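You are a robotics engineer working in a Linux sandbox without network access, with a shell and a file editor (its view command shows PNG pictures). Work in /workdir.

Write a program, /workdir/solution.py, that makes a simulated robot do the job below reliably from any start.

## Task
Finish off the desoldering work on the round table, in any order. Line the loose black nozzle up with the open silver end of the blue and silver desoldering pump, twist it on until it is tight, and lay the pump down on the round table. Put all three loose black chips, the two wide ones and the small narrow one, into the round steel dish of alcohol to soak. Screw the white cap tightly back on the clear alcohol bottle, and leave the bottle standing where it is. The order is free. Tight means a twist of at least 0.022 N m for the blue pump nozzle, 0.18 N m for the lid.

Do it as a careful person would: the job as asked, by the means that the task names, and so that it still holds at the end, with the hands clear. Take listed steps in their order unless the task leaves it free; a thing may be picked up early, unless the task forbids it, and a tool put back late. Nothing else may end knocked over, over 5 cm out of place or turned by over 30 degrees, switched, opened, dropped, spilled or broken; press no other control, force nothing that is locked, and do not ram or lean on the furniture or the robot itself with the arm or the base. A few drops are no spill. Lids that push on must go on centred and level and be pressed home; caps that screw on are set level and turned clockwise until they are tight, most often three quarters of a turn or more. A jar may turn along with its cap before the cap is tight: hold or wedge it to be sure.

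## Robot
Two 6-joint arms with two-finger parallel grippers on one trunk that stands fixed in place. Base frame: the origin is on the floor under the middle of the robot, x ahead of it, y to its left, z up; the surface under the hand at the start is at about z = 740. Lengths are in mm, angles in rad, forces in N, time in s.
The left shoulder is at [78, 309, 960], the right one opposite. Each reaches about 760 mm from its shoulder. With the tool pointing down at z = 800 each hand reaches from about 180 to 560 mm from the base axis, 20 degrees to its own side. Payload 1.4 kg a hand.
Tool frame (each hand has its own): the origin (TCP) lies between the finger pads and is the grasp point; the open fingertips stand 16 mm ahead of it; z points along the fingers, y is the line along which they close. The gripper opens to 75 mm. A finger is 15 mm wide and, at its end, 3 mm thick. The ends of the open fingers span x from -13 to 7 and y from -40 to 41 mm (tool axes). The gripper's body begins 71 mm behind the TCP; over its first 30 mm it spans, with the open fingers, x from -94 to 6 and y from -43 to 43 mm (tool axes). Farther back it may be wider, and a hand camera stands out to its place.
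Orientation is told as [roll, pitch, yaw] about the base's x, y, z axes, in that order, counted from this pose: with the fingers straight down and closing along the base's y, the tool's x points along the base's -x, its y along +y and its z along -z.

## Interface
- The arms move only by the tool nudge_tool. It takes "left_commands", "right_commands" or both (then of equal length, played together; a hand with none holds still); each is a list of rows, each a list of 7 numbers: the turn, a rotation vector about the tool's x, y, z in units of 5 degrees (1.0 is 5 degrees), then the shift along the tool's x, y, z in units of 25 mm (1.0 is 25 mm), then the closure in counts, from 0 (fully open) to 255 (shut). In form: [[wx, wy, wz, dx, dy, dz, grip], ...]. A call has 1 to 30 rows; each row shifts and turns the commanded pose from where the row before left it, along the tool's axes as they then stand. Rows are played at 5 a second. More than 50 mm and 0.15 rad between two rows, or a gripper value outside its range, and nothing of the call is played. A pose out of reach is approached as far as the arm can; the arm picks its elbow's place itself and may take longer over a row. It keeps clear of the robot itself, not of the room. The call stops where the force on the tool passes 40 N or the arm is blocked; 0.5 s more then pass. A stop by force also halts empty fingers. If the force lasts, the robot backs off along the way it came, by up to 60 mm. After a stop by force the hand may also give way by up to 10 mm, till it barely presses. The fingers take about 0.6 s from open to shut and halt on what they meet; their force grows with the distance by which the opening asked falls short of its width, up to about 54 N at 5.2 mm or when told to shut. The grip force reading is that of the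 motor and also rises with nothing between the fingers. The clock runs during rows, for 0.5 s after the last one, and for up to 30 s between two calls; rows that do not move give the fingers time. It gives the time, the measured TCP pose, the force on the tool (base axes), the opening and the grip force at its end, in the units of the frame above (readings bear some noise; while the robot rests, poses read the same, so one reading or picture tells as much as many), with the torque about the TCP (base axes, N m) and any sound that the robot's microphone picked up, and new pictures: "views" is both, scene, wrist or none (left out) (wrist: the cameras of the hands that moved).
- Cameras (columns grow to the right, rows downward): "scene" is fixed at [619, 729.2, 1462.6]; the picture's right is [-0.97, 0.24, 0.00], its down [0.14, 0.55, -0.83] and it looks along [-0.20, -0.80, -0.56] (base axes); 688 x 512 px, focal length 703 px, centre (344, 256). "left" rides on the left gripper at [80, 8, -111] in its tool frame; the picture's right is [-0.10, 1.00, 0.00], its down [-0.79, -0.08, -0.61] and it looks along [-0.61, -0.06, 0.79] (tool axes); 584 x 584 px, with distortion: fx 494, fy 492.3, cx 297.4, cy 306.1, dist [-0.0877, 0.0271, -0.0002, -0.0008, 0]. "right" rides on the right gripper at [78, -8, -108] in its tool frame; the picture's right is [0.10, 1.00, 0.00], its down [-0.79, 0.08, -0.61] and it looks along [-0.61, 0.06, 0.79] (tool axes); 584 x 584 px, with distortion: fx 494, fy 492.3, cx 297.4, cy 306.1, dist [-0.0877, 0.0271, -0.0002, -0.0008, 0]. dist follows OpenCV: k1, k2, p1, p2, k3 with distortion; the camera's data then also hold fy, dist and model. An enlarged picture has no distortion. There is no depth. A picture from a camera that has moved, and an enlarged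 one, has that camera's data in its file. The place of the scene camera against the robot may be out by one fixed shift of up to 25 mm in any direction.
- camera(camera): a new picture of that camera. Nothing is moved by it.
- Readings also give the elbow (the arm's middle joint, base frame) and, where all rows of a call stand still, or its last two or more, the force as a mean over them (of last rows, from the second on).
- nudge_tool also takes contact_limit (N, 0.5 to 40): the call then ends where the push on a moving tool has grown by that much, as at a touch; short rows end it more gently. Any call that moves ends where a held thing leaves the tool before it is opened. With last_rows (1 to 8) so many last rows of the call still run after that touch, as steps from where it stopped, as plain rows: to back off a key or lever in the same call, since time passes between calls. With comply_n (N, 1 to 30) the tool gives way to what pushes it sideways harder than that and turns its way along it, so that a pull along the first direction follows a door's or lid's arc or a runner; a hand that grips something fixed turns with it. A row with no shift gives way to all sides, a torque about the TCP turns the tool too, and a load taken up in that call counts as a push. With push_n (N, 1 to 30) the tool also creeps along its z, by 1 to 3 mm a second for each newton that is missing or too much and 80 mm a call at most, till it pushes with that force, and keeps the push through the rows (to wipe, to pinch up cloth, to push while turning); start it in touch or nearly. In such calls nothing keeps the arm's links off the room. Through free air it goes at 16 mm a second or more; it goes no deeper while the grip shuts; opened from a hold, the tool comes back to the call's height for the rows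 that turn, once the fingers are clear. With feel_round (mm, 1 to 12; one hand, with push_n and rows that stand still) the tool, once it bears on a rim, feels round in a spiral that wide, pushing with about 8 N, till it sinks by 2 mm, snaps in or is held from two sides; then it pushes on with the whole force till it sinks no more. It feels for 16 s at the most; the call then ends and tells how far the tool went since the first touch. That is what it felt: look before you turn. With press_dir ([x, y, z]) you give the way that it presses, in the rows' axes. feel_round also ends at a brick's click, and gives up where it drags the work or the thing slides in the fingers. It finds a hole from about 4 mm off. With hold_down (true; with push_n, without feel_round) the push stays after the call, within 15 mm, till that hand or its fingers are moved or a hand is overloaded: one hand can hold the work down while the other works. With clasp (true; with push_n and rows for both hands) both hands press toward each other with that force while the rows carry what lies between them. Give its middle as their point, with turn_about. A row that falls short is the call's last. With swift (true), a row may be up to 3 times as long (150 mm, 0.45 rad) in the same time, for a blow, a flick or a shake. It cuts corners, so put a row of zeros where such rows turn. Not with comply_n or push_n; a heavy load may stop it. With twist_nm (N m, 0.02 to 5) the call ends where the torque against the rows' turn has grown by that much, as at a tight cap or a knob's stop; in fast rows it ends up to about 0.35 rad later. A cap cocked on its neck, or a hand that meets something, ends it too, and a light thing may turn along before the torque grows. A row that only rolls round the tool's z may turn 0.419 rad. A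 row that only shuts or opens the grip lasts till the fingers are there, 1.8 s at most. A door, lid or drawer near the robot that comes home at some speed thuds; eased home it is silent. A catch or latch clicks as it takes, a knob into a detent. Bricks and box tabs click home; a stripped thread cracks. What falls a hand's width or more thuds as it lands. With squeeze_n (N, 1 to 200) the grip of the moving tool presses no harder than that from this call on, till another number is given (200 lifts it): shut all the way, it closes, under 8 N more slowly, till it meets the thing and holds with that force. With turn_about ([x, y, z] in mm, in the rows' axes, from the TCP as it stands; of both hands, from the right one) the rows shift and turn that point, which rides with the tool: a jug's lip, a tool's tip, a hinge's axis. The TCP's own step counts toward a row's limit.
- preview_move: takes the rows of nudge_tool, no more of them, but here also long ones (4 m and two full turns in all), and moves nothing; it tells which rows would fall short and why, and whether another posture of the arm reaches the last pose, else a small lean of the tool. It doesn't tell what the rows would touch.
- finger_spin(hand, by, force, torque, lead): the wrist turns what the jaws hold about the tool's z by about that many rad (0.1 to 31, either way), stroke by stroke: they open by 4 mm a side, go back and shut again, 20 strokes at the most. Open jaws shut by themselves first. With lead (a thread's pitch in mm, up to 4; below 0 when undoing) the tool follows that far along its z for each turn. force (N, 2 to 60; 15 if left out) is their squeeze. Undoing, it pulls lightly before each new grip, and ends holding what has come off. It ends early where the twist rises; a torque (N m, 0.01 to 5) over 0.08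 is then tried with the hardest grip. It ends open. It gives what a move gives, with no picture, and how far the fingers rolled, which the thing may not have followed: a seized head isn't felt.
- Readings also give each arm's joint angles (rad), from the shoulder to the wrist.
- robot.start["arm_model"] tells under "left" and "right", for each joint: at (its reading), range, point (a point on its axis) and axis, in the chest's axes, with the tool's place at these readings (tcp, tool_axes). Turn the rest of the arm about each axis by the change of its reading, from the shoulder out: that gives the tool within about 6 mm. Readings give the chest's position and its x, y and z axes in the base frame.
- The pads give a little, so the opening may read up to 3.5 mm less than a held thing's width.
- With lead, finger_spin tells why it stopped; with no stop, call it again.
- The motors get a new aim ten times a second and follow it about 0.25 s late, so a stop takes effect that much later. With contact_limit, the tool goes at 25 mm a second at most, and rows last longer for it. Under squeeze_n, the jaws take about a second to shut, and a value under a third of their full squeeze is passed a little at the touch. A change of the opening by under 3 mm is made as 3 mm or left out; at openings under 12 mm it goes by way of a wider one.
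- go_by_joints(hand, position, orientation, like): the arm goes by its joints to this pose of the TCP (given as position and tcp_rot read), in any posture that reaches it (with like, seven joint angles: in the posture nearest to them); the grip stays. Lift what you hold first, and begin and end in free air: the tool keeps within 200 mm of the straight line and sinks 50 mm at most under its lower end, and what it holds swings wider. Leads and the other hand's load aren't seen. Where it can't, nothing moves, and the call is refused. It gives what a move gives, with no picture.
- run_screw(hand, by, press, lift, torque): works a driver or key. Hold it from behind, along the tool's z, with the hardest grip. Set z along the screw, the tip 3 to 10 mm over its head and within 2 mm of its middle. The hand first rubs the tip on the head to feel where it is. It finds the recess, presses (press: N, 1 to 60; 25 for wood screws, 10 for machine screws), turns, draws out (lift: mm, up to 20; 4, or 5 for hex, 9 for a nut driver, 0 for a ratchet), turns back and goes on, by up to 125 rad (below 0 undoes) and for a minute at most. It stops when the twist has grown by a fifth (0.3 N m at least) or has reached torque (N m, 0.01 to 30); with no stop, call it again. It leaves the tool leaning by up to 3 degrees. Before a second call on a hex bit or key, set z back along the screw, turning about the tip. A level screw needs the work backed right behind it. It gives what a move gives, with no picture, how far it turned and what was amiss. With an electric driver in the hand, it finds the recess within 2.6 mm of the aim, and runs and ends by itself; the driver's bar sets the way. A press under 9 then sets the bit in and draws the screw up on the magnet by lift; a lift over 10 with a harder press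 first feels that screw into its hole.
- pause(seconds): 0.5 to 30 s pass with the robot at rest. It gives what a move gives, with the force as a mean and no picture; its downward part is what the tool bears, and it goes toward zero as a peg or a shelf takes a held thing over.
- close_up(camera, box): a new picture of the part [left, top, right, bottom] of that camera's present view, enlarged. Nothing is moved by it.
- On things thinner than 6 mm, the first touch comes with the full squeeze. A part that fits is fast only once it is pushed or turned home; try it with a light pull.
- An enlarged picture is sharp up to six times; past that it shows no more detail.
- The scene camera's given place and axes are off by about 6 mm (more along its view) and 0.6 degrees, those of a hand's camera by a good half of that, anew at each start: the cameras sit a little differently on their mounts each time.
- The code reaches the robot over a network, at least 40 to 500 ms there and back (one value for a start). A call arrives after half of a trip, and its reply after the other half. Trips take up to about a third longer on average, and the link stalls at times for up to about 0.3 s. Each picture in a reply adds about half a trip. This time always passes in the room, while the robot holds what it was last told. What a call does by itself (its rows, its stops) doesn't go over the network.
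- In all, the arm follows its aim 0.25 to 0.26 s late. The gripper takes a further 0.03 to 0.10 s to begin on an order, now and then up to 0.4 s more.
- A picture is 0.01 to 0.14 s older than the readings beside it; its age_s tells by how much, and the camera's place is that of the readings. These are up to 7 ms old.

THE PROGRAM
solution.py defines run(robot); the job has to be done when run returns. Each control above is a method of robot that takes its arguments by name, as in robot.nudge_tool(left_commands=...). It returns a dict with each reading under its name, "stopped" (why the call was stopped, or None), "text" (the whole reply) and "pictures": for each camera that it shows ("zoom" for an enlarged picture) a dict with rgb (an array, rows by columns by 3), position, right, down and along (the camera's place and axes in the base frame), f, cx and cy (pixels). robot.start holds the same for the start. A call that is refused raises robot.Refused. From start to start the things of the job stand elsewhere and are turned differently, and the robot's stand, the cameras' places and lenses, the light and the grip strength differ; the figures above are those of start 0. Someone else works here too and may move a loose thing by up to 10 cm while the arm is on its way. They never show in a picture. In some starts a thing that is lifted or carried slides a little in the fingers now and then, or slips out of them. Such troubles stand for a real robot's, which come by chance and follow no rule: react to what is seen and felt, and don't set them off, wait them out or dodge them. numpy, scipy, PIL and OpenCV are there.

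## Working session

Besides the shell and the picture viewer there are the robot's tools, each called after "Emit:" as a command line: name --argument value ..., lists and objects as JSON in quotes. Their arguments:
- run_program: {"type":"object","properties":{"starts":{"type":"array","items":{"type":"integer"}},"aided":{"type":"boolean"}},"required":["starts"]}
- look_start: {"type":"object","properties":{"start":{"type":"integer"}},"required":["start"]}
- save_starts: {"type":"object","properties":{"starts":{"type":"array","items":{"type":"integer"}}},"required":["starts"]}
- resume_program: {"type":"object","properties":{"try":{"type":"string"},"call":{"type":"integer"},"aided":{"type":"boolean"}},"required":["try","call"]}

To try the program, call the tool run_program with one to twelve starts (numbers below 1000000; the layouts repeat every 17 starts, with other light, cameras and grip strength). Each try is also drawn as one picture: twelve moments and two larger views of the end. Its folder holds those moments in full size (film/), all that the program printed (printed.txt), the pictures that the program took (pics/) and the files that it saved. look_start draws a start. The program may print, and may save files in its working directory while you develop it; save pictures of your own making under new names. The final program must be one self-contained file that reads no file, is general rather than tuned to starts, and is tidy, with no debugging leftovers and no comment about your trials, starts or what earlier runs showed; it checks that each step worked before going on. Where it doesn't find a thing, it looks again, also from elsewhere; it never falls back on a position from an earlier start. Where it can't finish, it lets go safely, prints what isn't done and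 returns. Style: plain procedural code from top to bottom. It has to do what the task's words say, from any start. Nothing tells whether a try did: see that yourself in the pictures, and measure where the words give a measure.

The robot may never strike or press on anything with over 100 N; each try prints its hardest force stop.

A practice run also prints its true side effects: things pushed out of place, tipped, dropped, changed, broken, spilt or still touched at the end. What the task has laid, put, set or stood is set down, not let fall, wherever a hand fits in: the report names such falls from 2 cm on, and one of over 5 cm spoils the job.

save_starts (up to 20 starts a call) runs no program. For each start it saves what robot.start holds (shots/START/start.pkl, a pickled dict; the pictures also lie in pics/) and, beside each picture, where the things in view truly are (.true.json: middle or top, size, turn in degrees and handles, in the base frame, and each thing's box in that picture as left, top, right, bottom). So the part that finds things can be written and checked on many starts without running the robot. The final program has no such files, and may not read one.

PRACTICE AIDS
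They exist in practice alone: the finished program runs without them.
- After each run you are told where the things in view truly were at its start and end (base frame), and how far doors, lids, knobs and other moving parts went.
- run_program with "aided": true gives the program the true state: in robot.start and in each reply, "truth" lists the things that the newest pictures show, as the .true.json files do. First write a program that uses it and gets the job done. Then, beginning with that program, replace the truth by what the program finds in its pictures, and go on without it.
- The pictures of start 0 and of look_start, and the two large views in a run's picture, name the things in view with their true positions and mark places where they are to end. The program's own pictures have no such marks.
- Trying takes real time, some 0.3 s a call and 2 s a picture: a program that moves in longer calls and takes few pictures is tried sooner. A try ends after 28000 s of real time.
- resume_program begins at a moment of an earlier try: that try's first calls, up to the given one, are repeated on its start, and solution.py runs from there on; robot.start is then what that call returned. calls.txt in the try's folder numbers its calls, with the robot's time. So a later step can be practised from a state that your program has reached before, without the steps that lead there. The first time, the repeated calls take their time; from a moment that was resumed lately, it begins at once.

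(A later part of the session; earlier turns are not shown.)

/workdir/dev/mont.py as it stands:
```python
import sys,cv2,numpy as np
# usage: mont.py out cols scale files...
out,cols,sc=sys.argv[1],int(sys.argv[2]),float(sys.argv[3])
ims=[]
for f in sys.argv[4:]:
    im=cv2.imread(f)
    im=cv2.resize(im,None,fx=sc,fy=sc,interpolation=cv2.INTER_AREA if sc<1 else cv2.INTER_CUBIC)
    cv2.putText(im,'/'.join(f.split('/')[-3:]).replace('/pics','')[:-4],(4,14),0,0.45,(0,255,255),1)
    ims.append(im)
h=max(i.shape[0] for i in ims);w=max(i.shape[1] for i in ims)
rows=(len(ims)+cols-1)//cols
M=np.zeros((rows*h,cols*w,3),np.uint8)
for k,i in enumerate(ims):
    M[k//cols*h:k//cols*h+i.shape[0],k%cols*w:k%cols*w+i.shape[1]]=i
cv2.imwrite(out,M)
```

```bash
cd /workdir/dev/p; cat e_cloth.py f_survey.py h_fit.py y_log.py; cat ../x7.py
```

```text
# ---------------------------------------------------------------- the hand's true pose, from the tablecloth

MAP_PITCH = 0.6
MAP_SIZE = 1200
PATCH = 18


def weave(rgb):
    """The cloth's fine mottle at unit contrast in a picture of the table's plane, and where it shows."""
    colour = rgb.astype(np.float32)
    grey = np.log(colour.mean(2) + 5)
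    smooth = blur(colour, 1.7)
    plain = np.abs(blur(grey, 1.5) - blur(grey, 4.2)) < 0.06
    cloth = plain & (smooth.mean(2) > 45) & (smooth[..., 0] > smooth[..., 2])
    cloth = cv2.erode(cloth.astype(np.uint8), np.ones((5, 5))).astype(np.float32)

    def local_mean(image, sigma):
        return blur(image * cloth, sigma) / (blur(cloth, sigma) + 1e-4)

    fine = (local_mean(grey, 0.85) - local_mean(grey, 4.2)) * cloth
    return fine / np.sqrt(local_mean(fine * fine, 6.5) + 1e-6) * cloth, cloth


def build_map(views):
    """Lay the weave of the views together; later views replace earlier ones."""
    corner = state["table"][:2] - MAP_SIZE * MAP_PITCH / 2
    grid = level_grid(corner, (MAP_SIZE, MAP_SIZE), MAP_PITCH)
    pattern, known = np.zeros((2, MAP_SIZE, MAP_SIZE), np.float32)
    for view in views:
        fine, cloth = weave(sample(view, grid))
        pattern, known = np.where(cloth > 0, fine, pattern), np.maximum(known, cloth)
    state["map"] = dict(grid=grid, pattern=pattern, known=known)


def match_patches(view, search, most):
    """Points of the table as the view places them, and where the map has the same weave."""
    grid, pattern, known = (state["map"][key] for key in ("grid", "pattern", "known"))
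    shown = np.argwhere((sample(view, grid[::8, ::8]).max(2) > 45) & (known[::8, ::8] > 0)) * 8
    if len(shown) < 40:
        return np.zeros((0, 3)), np.zeros((0, 3))
    border = PATCH + search
    low, high = np.maximum(shown.min(0), search), np.minimum(shown.max(0), MAP_SIZE - search)
    fine, cloth = weave(sample(view, grid[low[0]:high[0], low[1]:high[1]]))
    cover = cv2.blur(cloth, (2 * PATCH, 2 * PATCH))[PATCH:-PATCH:16, PATCH:-PATCH:16]
    places = np.argwhere(cover > 0.75) * 16 + PATCH
    seen, mapped = [], []
    for i, j in places[np.unique(np.linspace(0, len(places) - 1, min(most, len(places))).astype(int))]:
        a, b = low + (i, j)
        score = cv2.matchTemplate(pattern[a - border:a + border, b - border:b + border],
                                  fine[i - PATCH:i + PATCH, j - PATCH:j + PATCH], cv2.TM_CCORR)
        k, m = np.unravel_index(score.argmax(), score.shape)
        if score[k, m] > 0.25 * (2 * PATCH) ** 2 and 0 < min(k, m) and max(k, m) < 2 * search:
            shift = [k + peak_offset(*score[k - 1:k + 2, m]) - search, m + peak_offset(*score[k, m - 1:m + 2]) - search, 0]
            seen.append(grid[a, b])
            mapped.append(grid[a, b] + MAP_PITCH * np.array(shift))
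    return np.array(seen, float).reshape(-1, 3), np.array(mapped, float).reshape(-1, 3)


def peak_offset(before, peak, after):
    return 0.5 * (after - before) / max(2 * peak - after - before, 1e-9)


def fit_camera(view, points, pixels):
    """The view with its camera placed so that the points fall on the pixels, and what is left over."""
    fit = least_squares(lambda x: np.r_[(project(displaced(view, x), points) - pixels).ravel(), x * 0.02],
                        np.zeros(6), loss="soft_l1", f_scale=0.3)
    return displaced(view, fit.x), fit.fun[:-6]


def register(view, rough=False):
    """The view with its camera placed by the weave, or None if too little of that is matched."""
    stages = [(100, 2.5, 90), (12, 1.5, 150), (3, 1.0, 250)] if rough else [(20, 1.2, 100), (3, 0.5, 250)]
    for search, tolerance, most in stages:
        seen, mapped = match_patches(view, search, most)
        if len(seen) < 15:
            return None
        agree = cv2.findHomography(seen[:, :2], mapped[:, :2], cv2.RANSAC, tolerance, maxIters=5000)[1].ravel() > 0
        if agree.sum() < 12:
            return None
        points, pixels = mapped[agree], project(view, seen[agree])
        view = fit_camera(view, points, pixels)[0]
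    return dict(view, points=points, pixels=pixels) if len(points) >= 25 else None


def look(hand):
    """Take a hand picture and correct the hand's pose by it."""
    arm = arms[hand]
    view = hand_view(hand)
    placed = register(view)
    if placed is None or np.linalg.eigvalsh(np.cov(placed["points"][:, :2].T))[0] < 12 ** 2:
        return view
    position, rotation = tool_pose(hand)
    seen_rotation = placed["R"] @ arm["eye_axes"].T
    seen_position = placed["C"] - seen_rotation @ arm["eye"]
    arm["fix"] = (arm["fix"][0] + seen_position - position,
                  rotvec_of(seen_rotation @ rotation.T @ turn(arm["fix"][1])))
    return placed


# ---------------------------------------------------------------- survey and calibration

def find_table(view):
    """The middle of the round table, from the largest even patch of cloth that a scene picture shows."""
    corner, pitch = np.array([0.0, -600.0]), 3.0
    colour = blur(sample(view, level_grid(corner, (400, 400), pitch)).astype(np.float32), 1) + 1
    warmth = np.log(colour[..., 0] / colour[..., 2])
    light = colour.mean(2) > 0.6 * np.percentile(colour.mean(2), 93)
    cloth = cv2.morphologyEx((light & (warmth < 0.5)).astype(np.uint8), cv2.MORPH_CLOSE, np.ones((9, 9)))
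    inside = cv2.circle(np.zeros((241, 241), np.float32), (120, 120), 100, 1, -1)
    outside = cv2.circle(np.zeros((241, 241), np.float32), (120, 120), 112, 1, 16)
    score = cv2.filter2D(cloth.astype(np.float32), -1, inside - outside, borderType=cv2.BORDER_CONSTANT)
    return at_height(corner + pitch * np.array(np.unravel_index(score.argmax(), score.shape)), 0)


def viewing_posture(hand, point, roll, height, lean=0.0, bank=0.0):
    """Joint readings from which the hand's camera has a point of the table in the clear part of its picture."""
    yaw = bearing(hand, point) + roll
    for extra in np.arange(0.0, 0.9, 0.1):
        for ahead in (0.4, 0.55):
            rotation = attitude(yaw, lean + extra) @ turn([bank, 0, 0])
            sight = rotation @ [-np.sin(ahead), 0, np.cos(ahead)]
            eye = point + sight * height / sight[2]
            position = eye - rotation @ arms[hand]["eye"]
            q = posture(hand, position, rotation)
            if q is not None and position[2] >= CLEAR_Z - 15:
                return q
    return None


def survey_views(hand):
    """Pictures of the hand's side of the table from well differing postures."""
    side = 1.0 if hand == "left" else -1.0
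    stations = [(-50, 200, 0.0, 320, -0.2, 0.0), (-140, 150, -1.3, 320, 0.0, 0.0), (-170, 60, 0.0, 380, -0.1, 0.2),
                (-170, 70, 1.1, 310, 0.0, 0.0), (-50, 60, 0.0, 320, 0.25, -0.2)]
    views = []
    for dx, dy, roll, height, lean, bank in stations:
        q = viewing_posture(hand, state["table"] + [dx, side * dy, 0], side * roll, height, lean, side * bank)
        if q is not None:
            swing(hand, q)
            views.append(hand_view(hand))
    return views


FINGERTIP = np.array([5.0, 1.6, 15.0])    # the point that find_fingertips sees; y is counted from the pad


def find_fingertips(hand, views):
    """Pixels of the two open fingertips, which stay dark while the background changes."""
    grey = np.max([view["rgb"].mean(2) for view in views], 0).astype(np.float32)
    view = dict(views[0], C=arms[hand]["eye"], R=arms[hand]["eye_axes"])
    tips = []
    for side in (-1, 1):
        u, v = project(view, fingertip(side, 75.0)).astype(int)
        window = cv2.resize(grey[v - 45:v + 45, u - 45:u + 45], None, fx=4, fy=4, interpolation=cv2.INTER_CUBIC)
        dark = window < (np.percentile(window, 2) + np.percentile(window, 70)) / 2
        _, labels = cv2.connectedComponents(dark.astype(np.uint8))
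        rows, columns = np.nonzero(labels == np.bincount(labels[-1][dark[-1]]).argmax())
        end = rows < rows.min() + 24
        tips.append([(columns[end].mean() - 1.5) / 4 + u - 45, (rows[end].mean() - 1.5) / 4 + v - 45])
    return np.array(tips)


def fingertip(side, width):
    return np.array([FINGERTIP[0], side * (width / 2 + FINGERTIP[1]), FINGERTIP[2]])


def calibrate_eye(hand, views):
    """Find where the camera sits on its hand from where it sees the fingertips."""
    arm = arms[hand]
    tips = np.array([fingertip(side, opening(hand)) for side in (-1, 1)])
    pixels = find_fingertips(hand, views)
    view = dict(views[0], C=arm["eye"], R=arm["eye_axes"])
    fit = least_squares(lambda x: np.r_[(project(displaced(view, x), tips) - pixels).ravel() / 0.3, x[:3] / 4, x[3:] / 1.5], np.zeros(6))
    if np.abs(fit.x).max() < 20:
        view = displaced(view, fit.x)
        arm["eye"], arm["eye_axes"] = view["C"], view["R"]


def level_scene(views):
    """Tilt the scene camera until the table is a true plane to all the hand pictures."""
    scene = state["scene"]
    scene_pixels = [project(scene, view["points"]) for view in views]

    def refit(tilt):
        tilted = displaced(scene, np.r_[0, 0, 0, tilt, 0])
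        return tilted, [fit_camera(view, on_level(tilted, pixels), view["pixels"])
                        for view, pixels in zip(views, scene_pixels)]

    fit = least_squares(lambda tilt: np.concatenate([rest for _, rest in refit(tilt - 100)[1]]), np.full(2, 100.0),
                        diff_step=0.003, loss="soft_l1", f_scale=0.3, max_nfev=4)
    state["scene"], fits = refit(fit.x - 100)
    return [view for view, _ in fits]


def calibrate_arms(views):
    """Fit the joints' offsets and give, and the map's place and scale, to the placed hand pictures."""
    middle = state["table"]
    spreads = np.r_[np.radians([2.0, 2.0, 2.0, 3.0, 3.0, 3.0]), np.radians([0.01, 0.08, 0.08, 0.4, 0.4, 0.3]), 1.0, 1.0]

    def apply(x):
        for hand, values in zip(HANDS, x[5:].reshape(2, -1) * spreads):
            arms[hand].update(offsets=values[:6], sag=SAG + values[6:12], shift=np.r_[values[12:], 2 * x[4]])
        spin = turn(0.01 * x[3] * UP)
        return lambda view: dict(view, C=middle + (1 + 0.05 * x[0]) * spin @ (view["C"] - middle) + np.r_[30 * x[1:3], 0],
                                 R=spin @ view["R"])

    def misfit(x):
        to_base = apply(x)
        errors = [x]
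        for view in map(to_base, views):
            model = camera_pose(view["hand"], *true_chain(view["hand"], view["q"])[:2])
            errors += [(view["C"] - model["C"]) / 1.0, cv2.Rodrigues(view["R"] @ model["R"].T)[0].ravel() / 0.004]
        return np.concatenate(errors)

    fit = least_squares(misfit, np.zeros(5 + 2 * len(spreads)), loss="soft_l1", f_scale=2.0, max_nfev=12)
    to_base = apply(fit.x)
    state["scene"] = to_base(state["scene"])
    return [to_base(view) for view in views]


def calibrate(scene_views, hand_views):
    for hand in HANDS:
        calibrate_eye(hand, [view for view in hand_views if view["hand"] == hand])
    build_map(scene_views)
    placed = [view for view in (register(view, rough=True) for view in hand_views) if view is not None]
    placed = calibrate_arms(level_scene(placed))
    scene_views = [dict(view, C=state["scene"]["C"], R=state["scene"]["R"]) for view in scene_views]
    build_map(scene_views)
    return scene_views, placed


def survey(robot):
    """Look the table over with all three cameras and calibrate them and the arms against it."""
    state.update(robot=robot, readings=dict(robot.start), scene=make_view(robot.start["pictures"]["scene"]))
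    for hand in HANDS:
        load_arm(hand, robot.start)
    for hand in HANDS:
        park(hand)
    whole = scene_view()
    state["table"] = find_table(whole)
    scene_views = [whole] + [scene_close_up(state["table"] + [-110, dy, 0], 210) for dy in (-130, 130)]
    hand_views = []
    for hand in HANDS:
        hand_views += survey_views(hand)
        park(hand)
    scene_views, hand_views = calibrate(scene_views, hand_views)
    views = [prepare(view) for view in scene_views[1:] + hand_views]
    state["table"] = find_rings(views, [(0, TABLE_RADIUS)], state["table"], 45, 2.0)[0]
    return views


# ---------------------------------------------------------------- fitting round things to their edges

def outline(view, origin, axis, shape):
    """Points on the edges that a round thing shows to a view, and the edges' directions there.

    Each entry of shape is (kind, radius, place along the axis[, second place]); kind is a
    "whole" ring, its "near" or "far" part, or the two "sides" of a cylinder.
    """
    towards = view["C"] - origin
    towards = towards - axis * (towards @ axis)
    front, across = unit(towards), np.cross(axis, unit(towards))
    points, directions = [], []
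    for kind, radius, *along in shape:
        limit = np.arccos(min(radius / norm(towards), 0.9))
        if kind == "sides":
            places, angles = np.tile(np.linspace(*along, 12), 2), np.repeat([limit, -limit], 12)
        else:
            angles = {"whole": np.linspace(-np.pi, np.pi, 48, endpoint=False), "near": np.linspace(-limit, limit, 24),
                      "far": np.linspace(limit, 2 * np.pi - limit, 24)}[kind]
            places = np.full(len(angles), along[0])
        spokes = np.outer(np.cos(angles), front) + np.outer(np.sin(angles), across)
        points.append(origin + np.outer(places, axis) + radius * spokes)
        directions.append(np.tile(axis, (len(angles), 1)) if kind == "sides" else np.cross(axis, spokes))
    return np.vstack(points), np.vstack(directions)


def find_edges(view, points, directions, reach):
    """For points of an outline: the nearby edge's pixel, its normal in mm per pixel, and its weight."""
    pixels = project(view, points)
    tangents = project(view, points + 0.1 * directions) - pixels
    normals = tangents[:, ::-1] * [1, -1] / (np.linalg.norm(tangents, axis=1)[:, None] + 1e-9)
    pixel_size = norm(points.mean(0) - view["C"]) / view["K"][0, 0]
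    steps = np.arange(-int(reach / pixel_size) - 3, int(reach / pixel_size) + 4)
    profiles, free = 0, 1
    for slide in (-2, -1, 0, 1, 2):
        places = ((pixels + slide * normals[:, ::-1] * [1, -1])[:, None] + steps[:, None] * normals[:, None]).astype(np.float32)
        profiles = profiles + cv2.remap(view["tone"], places[..., 0], places[..., 1], cv2.INTER_LINEAR) / 5
        free = free * cv2.remap(view["free"], places[..., 0], places[..., 1], cv2.INTER_LINEAR)
    profiles = np.sqrt(cv2.GaussianBlur(profiles, (5, 1), 0.9))
    strength = np.linalg.norm(profiles[:, 2:] - profiles[:, :-2], axis=2) * (free[:, 1:-1] > 0.99)
    favoured = np.minimum(strength, 0.05 + 0.2 * strength) * np.exp(-0.5 * (steps[1:-1] * pixel_size / reach) ** 2)
    best = favoured[:, 1:-1].argmax(1) + 1
    before, peak, after = (strength[np.arange(len(best)), best + k] for k in (-1, 0, 1))
    offsets = steps[best + 1] + np.clip(0.5 * (after - before) / np.maximum(2 * peak - after - before, 1e-6), -1, 1)
    return pixels + offsets[:, None] * normals, normals * pixel_size, peak / (peak + 0.03)


def fit_round(views, shape, origin, axis, spread, reaches=(2.0, 1.0, 0.5)):
    """Place a round thing by its edges.  Returns its origin, its axis and the share of edges that agree.

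    spread tells how far the origin (three values, mm) and the axis (rad) may be from the guess.
    """
    axis = unit(axis)
    tilts = np.linalg.svd(axis[None])[2][1:]

    def placed(x):
        return origin + x[:3] * spread[:3], unit(axis + spread[3] * x[3:] @ tilts)

    def misfit(x):
        errors = [weights * ((project(view, outline(view, *placed(x), shape)[0]) - pixels) * normals).sum(1)
                  for view, (pixels, normals, weights) in zip(views, edges)]
        return np.concatenate([*errors, 0.3 * x])

    x = np.zeros(5)
    for reach in reaches:
        edges = [find_edges(view, *outline(view, *placed(x), shape), reach) for view in views]
        x = least_squares(misfit, x, loss="cauchy", f_scale=0.2 * reach, max_nfev=15).x
    weights = np.concatenate([edge[2] for edge in edges])
    agree = (np.abs(misfit(x)[:-5]) < 0.3 * weights) & (weights > 0.35)
    return *placed(x), float(agree.mean())


def from_tool(view):
    """A hand's view in that hand's tool frame."""
    return dict(view, C=arms[view["hand"]]["eye"], R=arms[view["hand"]]["eye_axes"])


import pickle, time
np.set_printoptions(precision=2, suppress=True, linewidth=200)
LOG = []
_call = call
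def call(name, **a):
    r = _call(name, **a)
    LOG.append((name, a, {k: v for k, v in r.items() if k != 'pictures'}, r.get('pictures')))
    return r
def dump(extra=None):
    pickle.dump((state['robot'].start, LOG, extra), open('log.pkl', 'wb'))
def tr(*names):
    out=[]
    for t in state['readings'].get('truth',[]):
        if any(n in t['name'] for n in names): out.append((t['name'][-8:],t.get('centre'),t.get('yaw'),t.get('tilt')))
    return out
def tpos(name):
    return np.array([t for t in state['robot'].start['truth'] if t['name']==name][0]['centre'])
def say(tag,hand):
    r=state['readings']; p,R=tool_pose(hand)
    print(tag,'t',r['time_s'],p,'z',R[:,2],'F',r[hand+'_force'],r[hand+'_moment'],'w',r[hand+'_grip_width'],r[hand+'_grip_force'],r['stopped'] or '')
def extra(r):
    return [l for l in r['text'].split('\n') if not l.startswith(('left_','right_','time_s','chest'))]
_settle=settle
def settle(hand,position,rotation,**k):
    n=len(LOG); ok=_settle(hand,position,rotation,**k); SET.append((len(LOG)-n,round(norm(position-tool_pose(hand)[0]),1))); return ok
SET=[]
def snap(middle,reach=70): return scene_close_up(np.array(middle,float),reach)
def keep():
    pickle.dump(({k:v for k,v in state.items() if k!='robot'},arms,state['robot'].start),open('state.pkl','wb'))
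def restore(robot,path):
    st,ar,start=pickle.load(open(path,'rb')); state.update(st); arms.update(ar); state['robot']=robot; state['readings'].update(robot.start)
def zoom_on(hand,v,point,reach):
    c=project(v,point); r=reach*v['K'][0,0]/norm(point-v['C']); c=np.clip(c,r,584-r)
    z=hand_view(hand,[*(c-r),*(c+r)]); return prepare(dict(z,C=v['C'],R=v['R']))
def run(robot):
  Z={}
  try:
    V=survey(robot); mid=state['table']; F={}
    for k in ('dish','bottle','cap','pump','nozzle'): F[k]=find(V,k,mid,300,F.values())
    print(F); state['things']=F
    N=F['nozzle']['place']; h='right'; Z['noz']=[]
    for roll,lam in ((-1.2,.19),(0,.5),(1.2,.19),(0,.19)):
        R=attitude(bearing(h,N)+roll,lam); swing(h,posture(h,at_height(N,75),R)); v=look(h); Z['noz'].append(zoom_on(h,v,at_height(N,12),25))
    Z['noz'].append(prepare(snap(at_height(N,12),45)))
    set_grip(h,40); P=at_height(N,4.5)-R@[0.5,0,16]
    line(h,P+8*UP,R); look(h); settle(h,P,R); set_grip(h,0,15); say('noz',h); line(h,P+60*UP,R); v=look(h); Z['held']=[zoom_on(h,v,tool_pose(h)[0]-8*UP,25)]; Z['heldpose']=tool_pose(h)
    swing(h,posture(h,np.array([300,-220,980.]),attitude(1.2,.19)));  Z['held'].append(prepare(snap(tool_pose(h)[0],45))); park(h)
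    h='left'; pu=F['pump']; G=pu['place']-28*heading(pu['yaw']); R=attitude(pu['yaw']+np.pi)
    swing(h,posture(h,at_height(G,190),R)); set_grip(h,45); line(h,at_height(G,75),R); v=prepare(look(h)); p2=refine_flat([v],pu,span=.1); print(p2)
    P=at_height(G,18); line(h,P+8*UP,R); look(h); settle(h,P,R); set_grip(h,0,45); say('pump',h); Z['pumpheld']=[prepare(look(h))]
    line(h,at_height(G,195),R); Z['pumpheld'].append(prepare(look(h))); print(tr('pump'))
    S=np.array([370,-100,905.]); R=attitude(bearing(h,S)+.3,np.pi/2); q=posture(h,S,R); print(q,read_joints(h))
    swing(h,posture(h,S+[0,0,40],R),pace=.6); settle(h,S,R); say('up',h); hand_view(h); M=tool_pose(h)[0]+tool_pose(h)[1]@[-48.5,0,8]; print(M,tr('pump'))
    Z['M']=M; Z['mouth']=[prepare(snap(M,60))]; scene_view()
    h='right'
    for roll in (0,-1.3,1.3):
        R=attitude(bearing(h,M)+roll,.19); swing(h,posture(h,M+42*UP,R)); v=look(h); print('points' in v,arms[h]['fix']); Z['mouth'].append(zoom_on(h,v,M,35))
    Z['mouth'].append(prepare(snap(M,60))); print(tr('pump'))
    keep()
  finally: dump(Z)
```

```bash
cd /workdir/dev/p; cat g_find.py; cat ../ld.py
```

```text
# ---------------------------------------------------------------- finding things

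FINGER = np.array([[16, -6, 3], [4, -16, 4.5], [-8, -27, 6.5], [-20, -38, 12], [-31, -47, 17],
                   [-43, -68, 22], [-50, -92, 25], [-70, -92, 25]], float)    # z, back x, thickness


def finger_corners(side, width):
    return np.array([[x, side * (width / 2 + y), z] for z, back, thick in FINGER for x in (7, back) for y in (0, thick)])


def prepare(view):
    """Add the picture with the cloth's colour as white, and the part that the own gripper leaves free."""
    rows, columns = view["rgb"].shape[:2]
    free = np.zeros((rows, columns), np.uint8)
    free[3:-3, 3:-3] = 1
    if "hand" in view:
        own = dict(view, C=arms[view["hand"]]["eye"], R=arms[view["hand"]]["eye_axes"])
        body = np.array([[x, y, -58] for x in (7, -40) for y in (-70, 70)], float)
        for corners in (finger_corners(-1, view["width"]), finger_corners(1, view["width"]), body):
            hull = cv2.convexHull(project(own, corners).astype(np.int32))
            cv2.fillConvexPoly(free, hull, 0)
            cv2.polylines(free, [hull], True, 0, 7)
    grid = state["map"]["grid"][::8, ::8]
    colours = sample(view, grid)[(sample(view, grid, free) > 0) & (state["map"]["known"][::8, ::8] > 0)]
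    colours = colours if len(colours) > 30 else view["rgb"].reshape(-1, 3)
    cloth = np.median(colours[colours.mean(1) >= np.percentile(colours.mean(1), 40)], 0)
    return dict(view, tone=(view["rgb"] / cloth).astype(np.float32), free=free.astype(np.float32))


def region(middle, reach, pitch, height):
    count = 2 * int(reach / pitch) + 1
    return level_grid(np.asarray(middle[:2]) - pitch * (count // 2), (count, count), pitch, height)


def correlate(image, kernel):
    return cv2.filter2D(image, -1, kernel.astype(np.float32), borderType=cv2.BORDER_CONSTANT)


def ring_score(view, grid, radius, pitch):
    """For each point of a level grid, how well edges run along a circle round it, and how much of that shows."""
    tone = np.log(blur(sample(view, grid, view["tone"]), 0.8) + 0.1)
    free = cv2.erode((sample(view, grid, view["free"]) > 0.99).astype(np.float32), np.ones((5, 5)))
    gx, gy = (cv2.Sobel(tone, -1, *order, scale=1 / 8) for order in ((0, 1), (1, 0)))
    xx, yy, xy = (gx * gx).sum(2), (gy * gy).sum(2), (gx * gy).sum(2)
    weight = free / (xx + yy + 0.035 ** 2)
    offsets = np.arange(-int(radius / pitch) - 3, int(radius / pitch) + 4) * pitch
    x, y = np.meshgrid(offsets, offsets, indexing="ij")
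    ring = np.exp(-0.5 * ((np.hypot(x, y) - radius) / (0.7 * pitch)) ** 2).astype(np.float32)
    ring /= ring.sum()
    angle = 2 * np.arctan2(y, x)
    score = correlate((xx - yy) * weight, ring * np.cos(angle)) + correlate(2 * xy * weight, ring * np.sin(angle))
    return score, correlate(free, ring)


def best_point(score, grid):
    """The grid's point with the highest score, finer than the grid, and that score."""
    i, j = np.unravel_index(score[1:-1, 1:-1].argmax(), (len(score) - 2, score.shape[1] - 2))
    i, j = i + 1, j + 1
    steps = np.clip([peak_offset(*score[i - 1:i + 2, j]), peak_offset(*score[i, j - 1:j + 2])], -1, 1)
    return at_height(grid[i, j, :2] + steps * (grid[1, 0, 0] - grid[0, 0, 0]), 0), float(score[i, j])


def find_rings(views, rings, middle, reach, pitch):
    """The place of an upright round thing with edges at rings (height, radius), and how clearly it shows."""
    margin = max(radius for _, radius in rings) + 3 * pitch
    total = shown = 0
    for height, radius in rings:
        grid = region(middle, reach + margin, pitch, height)
        for view in views:
            score, seen = ring_score(view, grid, radius, pitch)
            total, shown = total + score, shown + seen
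    score = total / (shown + 0.15 * len(rings) * np.sqrt(len(views)))
    score[np.linalg.norm(grid[..., :2] - middle[:2], axis=2) > reach] = 0
    return best_point(score, grid)


def top_view(views, grid):
    """The middle value of what the views show on a level grid; not a number where none shows it."""
    layers = np.array([np.where(sample(view, grid, view["free"])[..., None] > 0.99, sample(view, grid, view["tone"]), np.nan)
                       for view in views])
    middle = np.maximum(np.isfinite(layers).sum(0) - 1, 0) // 2
    return np.take_along_axis(np.sort(layers, 0), middle[None], 0)[0]


def features(views, grid):
    """How black, how deep blue and how unlike the cloth the top view is, and where it shows the table."""
    tone = top_view(views, grid)
    known = np.isfinite(tone[..., 0]) & (np.linalg.norm(grid[..., :2] - state["table"][:2], axis=2) < TABLE_RADIUS - 2)
    red, green, blue = np.nan_to_num(tone).transpose(2, 0, 1)
    grey = (red + green + blue) / 3
    bluish = np.clip(6 * (blue - red) / (blue + red + 0.15) - 1.2, 0, 1)
    return dict(black=np.clip((0.62 - grey) / 0.27, 0, 1) * (1 - bluish), blue=bluish * np.clip((1.05 - blue) / 0.2, 0, 1),
                other=np.clip(np.maximum((0.85 - grey) / 0.2, 12 * (green - red) - 0.3), 0, 1),
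                known=known.astype(np.float32))


def box(x0, x1, y0, y1):
    return lambda x, y: np.maximum(np.maximum(x0 - x, x - x1), np.maximum(y0 - y, y - y1))


def around(outside, near, far):
    return lambda x, y: np.maximum(near - outside(x, y), outside(x, y) - far)


def wide_body(x, y):
    return np.minimum(box(-15.5, 15.5, -5, 5)(x, y), box(-8.5, 8.5, 0, 11)(x, y))


def nozzle_body(x, y):
    return np.hypot(x, y) - 9.5


# Things as they look from above: the height of that view, their reach, and (feature, weight, part),
# where a part is a function that gives the distance outside it.
LOOKS = {
    "wide chip": (3.0, 22, [("black", 1.0, wide_body), ("black", -1.0, around(wide_body, 0.5, 5))]),
    "narrow chip": (4.0, 16, [("black", 1.0, box(-9.5, 9.5, -3.2, 3.2)),
                              ("black", -0.6, around(box(-9.5, 9.5, -3.2, 3.2), 0.5, 5)),
                              ("black", -0.4, lambda x, y: box(11, 15, -3, 3)(np.abs(x), y))]),
    "nozzle": (6.0, 17, [("black", 1.0, nozzle_body), ("black", -1.0, around(nozzle_body, 1, 6))]),
    "pump": (10.0, 86, [("blue", 0.5, box(9, 62, -10, 10)), ("blue", -0.5, around(box(9, 76, -10, 10), 0.5, 7)),
                        ("black", 0.2, box(64, 76, -8, 8)), ("other", 0.3, box(-76, 8, -10, 10)),
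                        ("other", -0.2, around(box(-76, 76, -10, 10), 1, 7))]),
}


def find_flat(views, kind, middle, reach, pitch, yaws, taken=()):
    """The place and turn of a low thing near middle, and how well it matches.

    taken lists (place, radius) of patches in which it is not to be sought.
    """
    height, extent, parts = LOOKS[kind]
    grid = region(middle, reach + extent, pitch, height)
    seen = features(views, grid)
    offsets = np.arange(-int(extent / pitch), int(extent / pitch) + 1) * pitch
    x, y = np.meshgrid(offsets, offsets, indexing="ij")
    allowed = np.linalg.norm(grid[..., :2] - middle[:2], axis=2) <= reach
    for place, radius in taken:
        allowed &= np.linalg.norm(grid[..., :2] - place[:2], axis=2) > radius
    found = []
    for yaw in yaws:
        score, shown = 0, 1
        for feature, weight, part in parts:
            inside = np.clip(0.5 - part(x * np.cos(yaw) + y * np.sin(yaw), y * np.cos(yaw) - x * np.sin(yaw)) / pitch, 0, 1)
            share = correlate(seen["known"], inside / inside.sum())
            score = score + weight * correlate(seen[feature] * seen["known"], inside / inside.sum()) / (share + 0.01)
            shown = shown + abs(weight) * (share - 1) / 2
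        found.append((*best_point(score * np.clip(shown / 0.8, 0, 1) * allowed, grid), yaw))
    place, score, yaw = max(found, key=lambda entry: entry[1])
    return dict(kind=kind, place=place, yaw=yaw, score=score)


def refine_flat(views, thing, reach=5.0, span=0.2):
    yaws = thing["yaw"] + np.linspace(-span, span, 11 if thing["kind"] != "nozzle" else 1)
    return find_flat(views, thing["kind"], thing["place"], reach, 1.0 if thing["kind"] == "pump" else 0.5, yaws)


RINGS = {"dish": [(46, 41), (46, 44)], "bottle": [(66, 26.25), (75, 26.25), (92.5, 26)], "cap": [(15.5, 13.7)]}
SIZES = {"dish": (45, 47), "bottle": (27, 138), "cap": (15, 17), "nozzle": (11, 28), "pump": (11, 24),
         "wide chip": (19, 6), "narrow chip": (10, 7)}    # radius and height
TURNS = {"pump": np.arange(60) * np.pi / 30, "wide chip": np.arange(24) * np.pi / 12,
         "narrow chip": np.arange(12) * np.pi / 12, "nozzle": [0.0]}


def footprint(thing):
    """Upright cylinders (place, radius, height) that hold a thing."""
    steps = np.linspace(-68, 68, 15) if thing["kind"] == "pump" else [0.0]
    return [(thing["place"] + step * heading(thing["yaw"]), *SIZES[thing["kind"]]) for step in steps]


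def find(views, kind, middle, reach, others=()):
    """The best match for a kind of thing within reach of a point, away from other things."""
    if kind in RINGS:
        place, score = find_rings(views, RINGS[kind], middle, reach, 1.5)
        return dict(kind=kind, place=find_rings(views, RINGS[kind], place, 3, 0.5)[0], yaw=0.0, score=score)
    taken = [(place, radius + 3) for other in others for place, radius, _ in footprint(other)]
    return refine_flat(views, find_flat(views, kind, middle, reach, 2.5 if kind == "pump" else 1.5, TURNS[kind], taken))


from sol import *
import sol,pickle,json,sys,time,os,glob
np.set_printoptions(precision=2,suppress=True,linewidth=200)
def load(s):
    st,ar,sv,pl=pickle.load(open(f'cal/{s}.pkl','rb'))
    state.clear();state.update(st);arms.clear();arms.update(ar)
    return sv,pl
def truth(s):
    return {t['name']:t for t in json.load(open(f'../shots/{s%17}/pics/000_scene.true.json'))['things']}
STARTS=sorted(int(f[4:-4]) for f in glob.glob('cal/*.pkl'))
def save(ims,cols,name='v.png'):
    ims=[np.dstack([i]*3) if i.ndim==2 else i for i in ims]
    h=max(i.shape[0] for i in ims);w=max(i.shape[1] for i in ims)
    M=np.zeros(((len(ims)+cols-1)//cols*h,cols*w,3),np.uint8)
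    for k,i in enumerate(ims): M[k//cols*h:k//cols*h+i.shape[0],k%cols*w:k%cols*w+i.shape[1]]=np.clip(i,0,255)
    cv2.imwrite(name,M[:,:,::-1])
def loadp(s):
    sv,pl=load(s)
    a,b=[prepare(v) for v in sv[1:]],[prepare(dict(v,width=75)) for v in pl]
    state['table']=find_rings(a+b,[(0,283)],state['table'],45,2.0)[0]
    return a,b
def replay(run, state_file='state.pkl'):
    """restore calibration of a run, give function to get registered view of LOG entry"""
    st,ar,start=pickle.load(open(f'../runs/{run}/{state_file}','rb')); state.clear(); state.update(st); arms.clear(); arms.update(ar)
    start,LOG,extra=pickle.load(open(f'../runs/{run}/log.pkl','rb'))
    return LOG,extra
def logview(LOG,i,hand):
    name,a,r,pics=LOG[i]
    rd={}
    for e in LOG[:i+1]: rd.update(e[2])
    state['readings']=rd
    v=make_view(list(pics.values())[0])
    if hand=='scene': return dict(v,C=state['scene']['C'],R=state['scene']['R'])
    arms[hand]['fix']=(np.zeros(3),np.zeros(3))
    return dict(v,**camera_pose(hand,*tool_pose(hand)),hand=hand,q=read_joints(hand),width=opening(hand))
def pictures(LOG):
    return [(i,e[0],e[1].get('camera')) for i,e in enumerate(LOG) if e[3]]
def draw(v,origin,axis,shape,scale=1,reach=None,gain=1):
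    im=cv2.resize(np.clip(v['rgb']*float(gain),0,255).astype(np.uint8),None,fx=scale,fy=scale,interpolation=cv2.INTER_CUBIC)
    P,D=outline(v,origin,axis,shape)
    for p in project(v,P): cv2.circle(im,tuple(int(c) for c in np.round(((p+.5)*scale-.5)*16)),16,(255,0,0),-1,cv2.LINE_AA,4)
    if reach:
        for p in find_edges(v,P,D,reach)[0]: cv2.circle(im,tuple(int(c) for c in np.round(((p+.5)*scale-.5)*16)),12,(0,255,0),-1,cv2.LINE_AA,4)
    return im
```

```bash
cd /workdir; ls runs/014_start14 runs/014_start14/pics | head -80; tail -25 runs/014_start14/printed.txt; cat dev/x5.py; cat dev/t27.py
```

```text
runs/014_start14:
calls.txt
film
film.png
log.pkl
pics
printed.txt
solution.py
state.pkl

runs/014_start14/pics:
000_left.json
000_left.png
000_right.json
000_right.png
000_scene.json
000_scene.png
004_scene.json
004_scene.png
005_zoom.json
005_zoom.png
006_zoom.json
006_zoom.png
008_left.json
008_left.png
011_left.json
011_left.png
013_left.json
013_left.png
016_left.json
016_left.png
018_left.json
018_left.png
022_right.json
022_right.png
025_right.json
025_right.png
027_right.json
027_right.png
030_right.json
030_right.png
032_right.json
032_right.png
037_right.json
037_right.png
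038_zoom.json
038_zoom.png
040_right.json
040_right.png
041_zoom.json
041_zoom.png
044_right.json
044_right.png
045_zoom.json
045_zoom.png
048_right.json
048_right.png
049_zoom.json
049_zoom.png
050_zoom.json
050_zoom.png
053_right.json
053_right.png
061_right.json
061_right.png
062_zoom.json
062_zoom.png
064_zoom.json
064_zoom.png
071_left.json
071_left.png
073_left.json
073_left.png
083_left.json
083_left.png
085_left.json
085_left.png
096_left.json
096_left.png
097_zoom.json
{'dish': {'kind': 'dish', 'place': array([474.58, -96.63, 740.  ]), 'yaw': 0.0, 'score': 0.7280924846346191}, 'bottle': {'kind': 'bottle', 'place': array([351.55, 146.28, 740.  ]), 'yaw': 0.0, 'score': 0.5215520803277618}, 'cap': {'kind': 'cap', 'place': array([247.51,  70.73, 740.  ]), 'yaw': 0.0, 'score': 0.8158495250464647}, 'pump': {'kind': 'pump', 'place': array([339.97,  23.13, 740.  ]), 'yaw': np.float64(0.6283185307179586), 'score': 0.656383752822876}, 'nozzle': {'kind': 'nozzle', 'place': array([290.19, -83.78, 740.  ]), 'yaw': np.float64(-0.2), 'score': 0.9014409780502319}}
noz t 92.2 [289.67 -84.97 761.31] z [ 0.14  0.13 -0.98] F [-1.6, -1.6, 1.1] [0.0, 0.0, -0.03] w 19.4 15.1 
{'kind': 'pump', 'place': array([338.65,  21.12, 740.  ]), 'yaw': np.float64(0.6483185307179586), 'score': 0.4448489844799042}
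pump t 122.7 [316.86   6.61 757.11] z [-0. -0. -1.] F [-0.8, 1.9, -0.1] [0.0, 0.0, 0.02] w 18.4 44.0 
[('ing pump', [345.0, 22.0, 918.0], -54.0, 90), ('p nozzle', [239.0, -397.0, 1002.0], -117.0, 11), ('e button', [356.0, 31.0, 929.0], None, None), (' plunger', [397.0, 59.0, 922.0], None, None)]
[ 1.07  0.6   2.33 -1.43  2.03 -0.01] [ 0.99  0.48  1.42  1.21  1.58 -1.57]
up t 142.1 [369.48 -99.61 904.13] z [ 0.82 -0.58 -0.  ] F [-1.4, 2.3, 1.4] [-0.06, 0.01, 0.02] w 18.0 43.7 
[ 376.   -104.4   952.61] [('ing pump', [381.0, -105.0, 873.0], 60.0, 1), ('p nozzle', [239.0, -397.0, 1002.0], -117.0, 11), ('e button', [372.0, -100.0, 859.0], None, None), (' plunger', [379.0, -103.0, 810.0], None, None)]
True (array([-0.5 , -0.26,  0.55]), array([ 0., -0.,  0.]))
True (array([-2.21,  0.26,  1.37]), array([0., 0., 0.]))
True (array([ 0.19, -0.82,  0.46]), array([-0.,  0., -0.]))
[('ing pump', [381.0, -106.0, 873.0], 59.0, 1), ('p nozzle', [383.0, -107.0, 988.0], 16.0, 1), ('e button', [372.0, -100.0, 859.0], None, None), (' plunger', [379.0, -104.0, 810.0], None, None)]
def run(robot):
    state.update(robot=robot, readings=dict(robot.start))
    for hand in HANDS: load_arm(hand, robot.start)
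    D=[]
    for h,P,lam in (('left',[420,200,960],.19),('right',[370,-100,960],.19),('right',[520,-250,830],.3)):
        P=np.array(P,float); q0=posture(h,P,attitude(bearing(h,P)+.5,lam)); swing(h,q0); d=[]
        amp=FRICTION*2.2
        seq=list(np.linspace(0,1,5))+list(np.linspace(1,-1,13)[1:])+list(np.linspace(-1,1,13)[1:])+[-1,1,-.6,.6,-2,2]
        for s in seq:
            play(h,[q0+s*amp*np.array([1,1,-1,1,1,1])]); d.append((arms[h]['aim']-q0,read_joints(h)-q0,state['readings'][h+'_force']))
        call('pause',seconds=3); d.append((arms[h]['aim']-q0,read_joints(h)-q0,state['readings'][h+'_force']))
        D.append(d)
    dump(D)
from ld import *
LOG,Z=replay('014_start14')
N=state['things']['nozzle']['place']
def calib(views,shape,o,a,spread,free):
    """free: list of (entry, index) of shape numbers to fit"""
    shape=[list(s) for s in shape]
    for it in range(3):
        o,a,sc=fit_round(views,shape,o,a,spread)
        edges=[find_edges(v,*outline(v,o,a,shape),0.7) for v in views]
        def res(x):
            s=[list(e) for e in shape]
            for (i,j),d in zip(free,x[3:]): s[i][j]+=d
            return np.concatenate([w*((project(v,outline(v,o+x[:3]*spread[:3],a,s)[0])-p)*n).sum(1) for v,(p,n,w) in zip(views,edges)]+[x*.05])
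        x=least_squares(res,np.zeros(3+len(free)),loss='cauchy',f_scale=.2).x
        for (i,j),d in zip(free,x[3:]): shape[i][j]=round(float(shape[i][j]+d),2)
    return shape,o,a,sc
NZ=[('near',9.8,0),('far',9.8,5),('whole',2.4,27),('whole',1,27),('sides',3.2,13,21),('near',3.2,11.5)]
V=Z['noz'][:4]
for v in V: v['free'][:]=1
sh,o,a,sc=calib(V,NZ,N,UP,np.array([2,2,.01,.001]),[(0,1),(1,1),(1,2),(2,1),(2,2),(3,1),(3,2),(4,1),(5,2)]); print(sh,o,a,sc)
for v in V: print(fit_round([v],sh,N,UP,np.array([2,2,.3,.01])),fit_round([v],sh,N,UP,np.array([2,2,2,.1])))
hv=from_tool(Z['held'][0]); hv['free'][:]=1
R=attitude(0,.19); o2,a2,s2=fit_round([hv],sh,np.array([.5,0,16])+R.T@[0,0,-4.5],R.T@UP,np.array([3,1,3,.1])); print(o2,a2,s2,np.array([.5,0,16])+R.T@[0,0,-4.5],R.T@UP)
ims=[draw(V[0],o,a,sh,gain=1.3),draw(V[1],o,a,sh,gain=1.3),draw(hv,o2,a2,sh,gain=1.3)]
MO=[('whole',9.5,0),('sides',10,-15,-40),('near',10.2,-12)]
V=Z['mouth'][1:4]
for v in V: v['free'][:]=1
p,sc=find_rings(V,[(Z['M'][2]-740,9.5)],Z['M'],8,.3); print(p,sc)
sh,o,a,sc=calib(V,MO,np.r_[p[:2],Z['M'][2]],UP,np.array([2,2,3,.05]),[(0,1),(1,1),(2,2)]); print(sh,o,a,sc,Z['M'])
for v in V+[Z['mouth'][4]]: print(fit_round([v],sh,o,a,np.array([2,2,2,.05])))
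ims+=[draw(v,o,a,sh) for v in V]
save(ims,3)
```

View /workdir/start0/pics/000_scene.png

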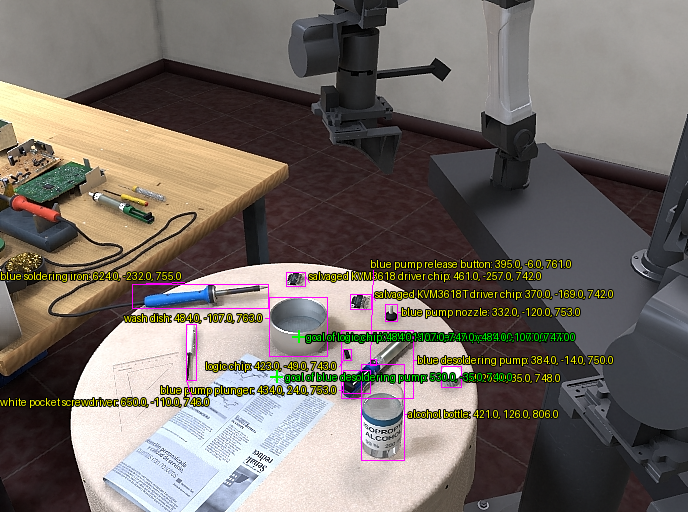

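```bash
cd /workdir; ls runs/014_start14/pics/*.png | tail -12; cat runs/014_start14/calls.txt | tail -22 | cut -c1-200; python dev/mont.py dev/v.png 3 0.8 $(ls runs/014_start14/pics/*.png | tail -9)
```

```text
runs/014_start14/pics/083_left.png
runs/014_start14/pics/085_left.png
runs/014_start14/pics/096_left.png
runs/014_start14/pics/097_zoom.png
runs/014_start14/pics/098_scene.png
runs/014_start14/pics/100_right.png
runs/014_start14/pics/101_zoom.png
runs/014_start14/pics/104_right.png
runs/014_start14/pics/105_zoom.png
runs/014_start14/pics/107_right.png
runs/014_start14/pics/108_zoom.png
runs/014_start14/pics/110_zoom.png
69 126.2 s camera
70 133.3 s nudge_tool
71 136.0 s nudge_tool
72 137.0 s nudge_tool
73 138.0 s nudge_tool
74 139.0 s nudge_tool
75 140.1 s nudge_tool
76 141.1 s nudge_tool
77 142.1 s nudge_tool
78 142.4 s camera
79 142.9 s close_up
80 143.4 s camera
81 146.6 s nudge_tool
82 146.9 s camera
83 147.8 s close_up
84 151.4 s nudge_tool
85 151.7 s camera
86 152.3 s close_up
87 158.3 s nudge_tool
88 158.7 s camera
89 159.4 s close_up
90 159.8 s close_up
```

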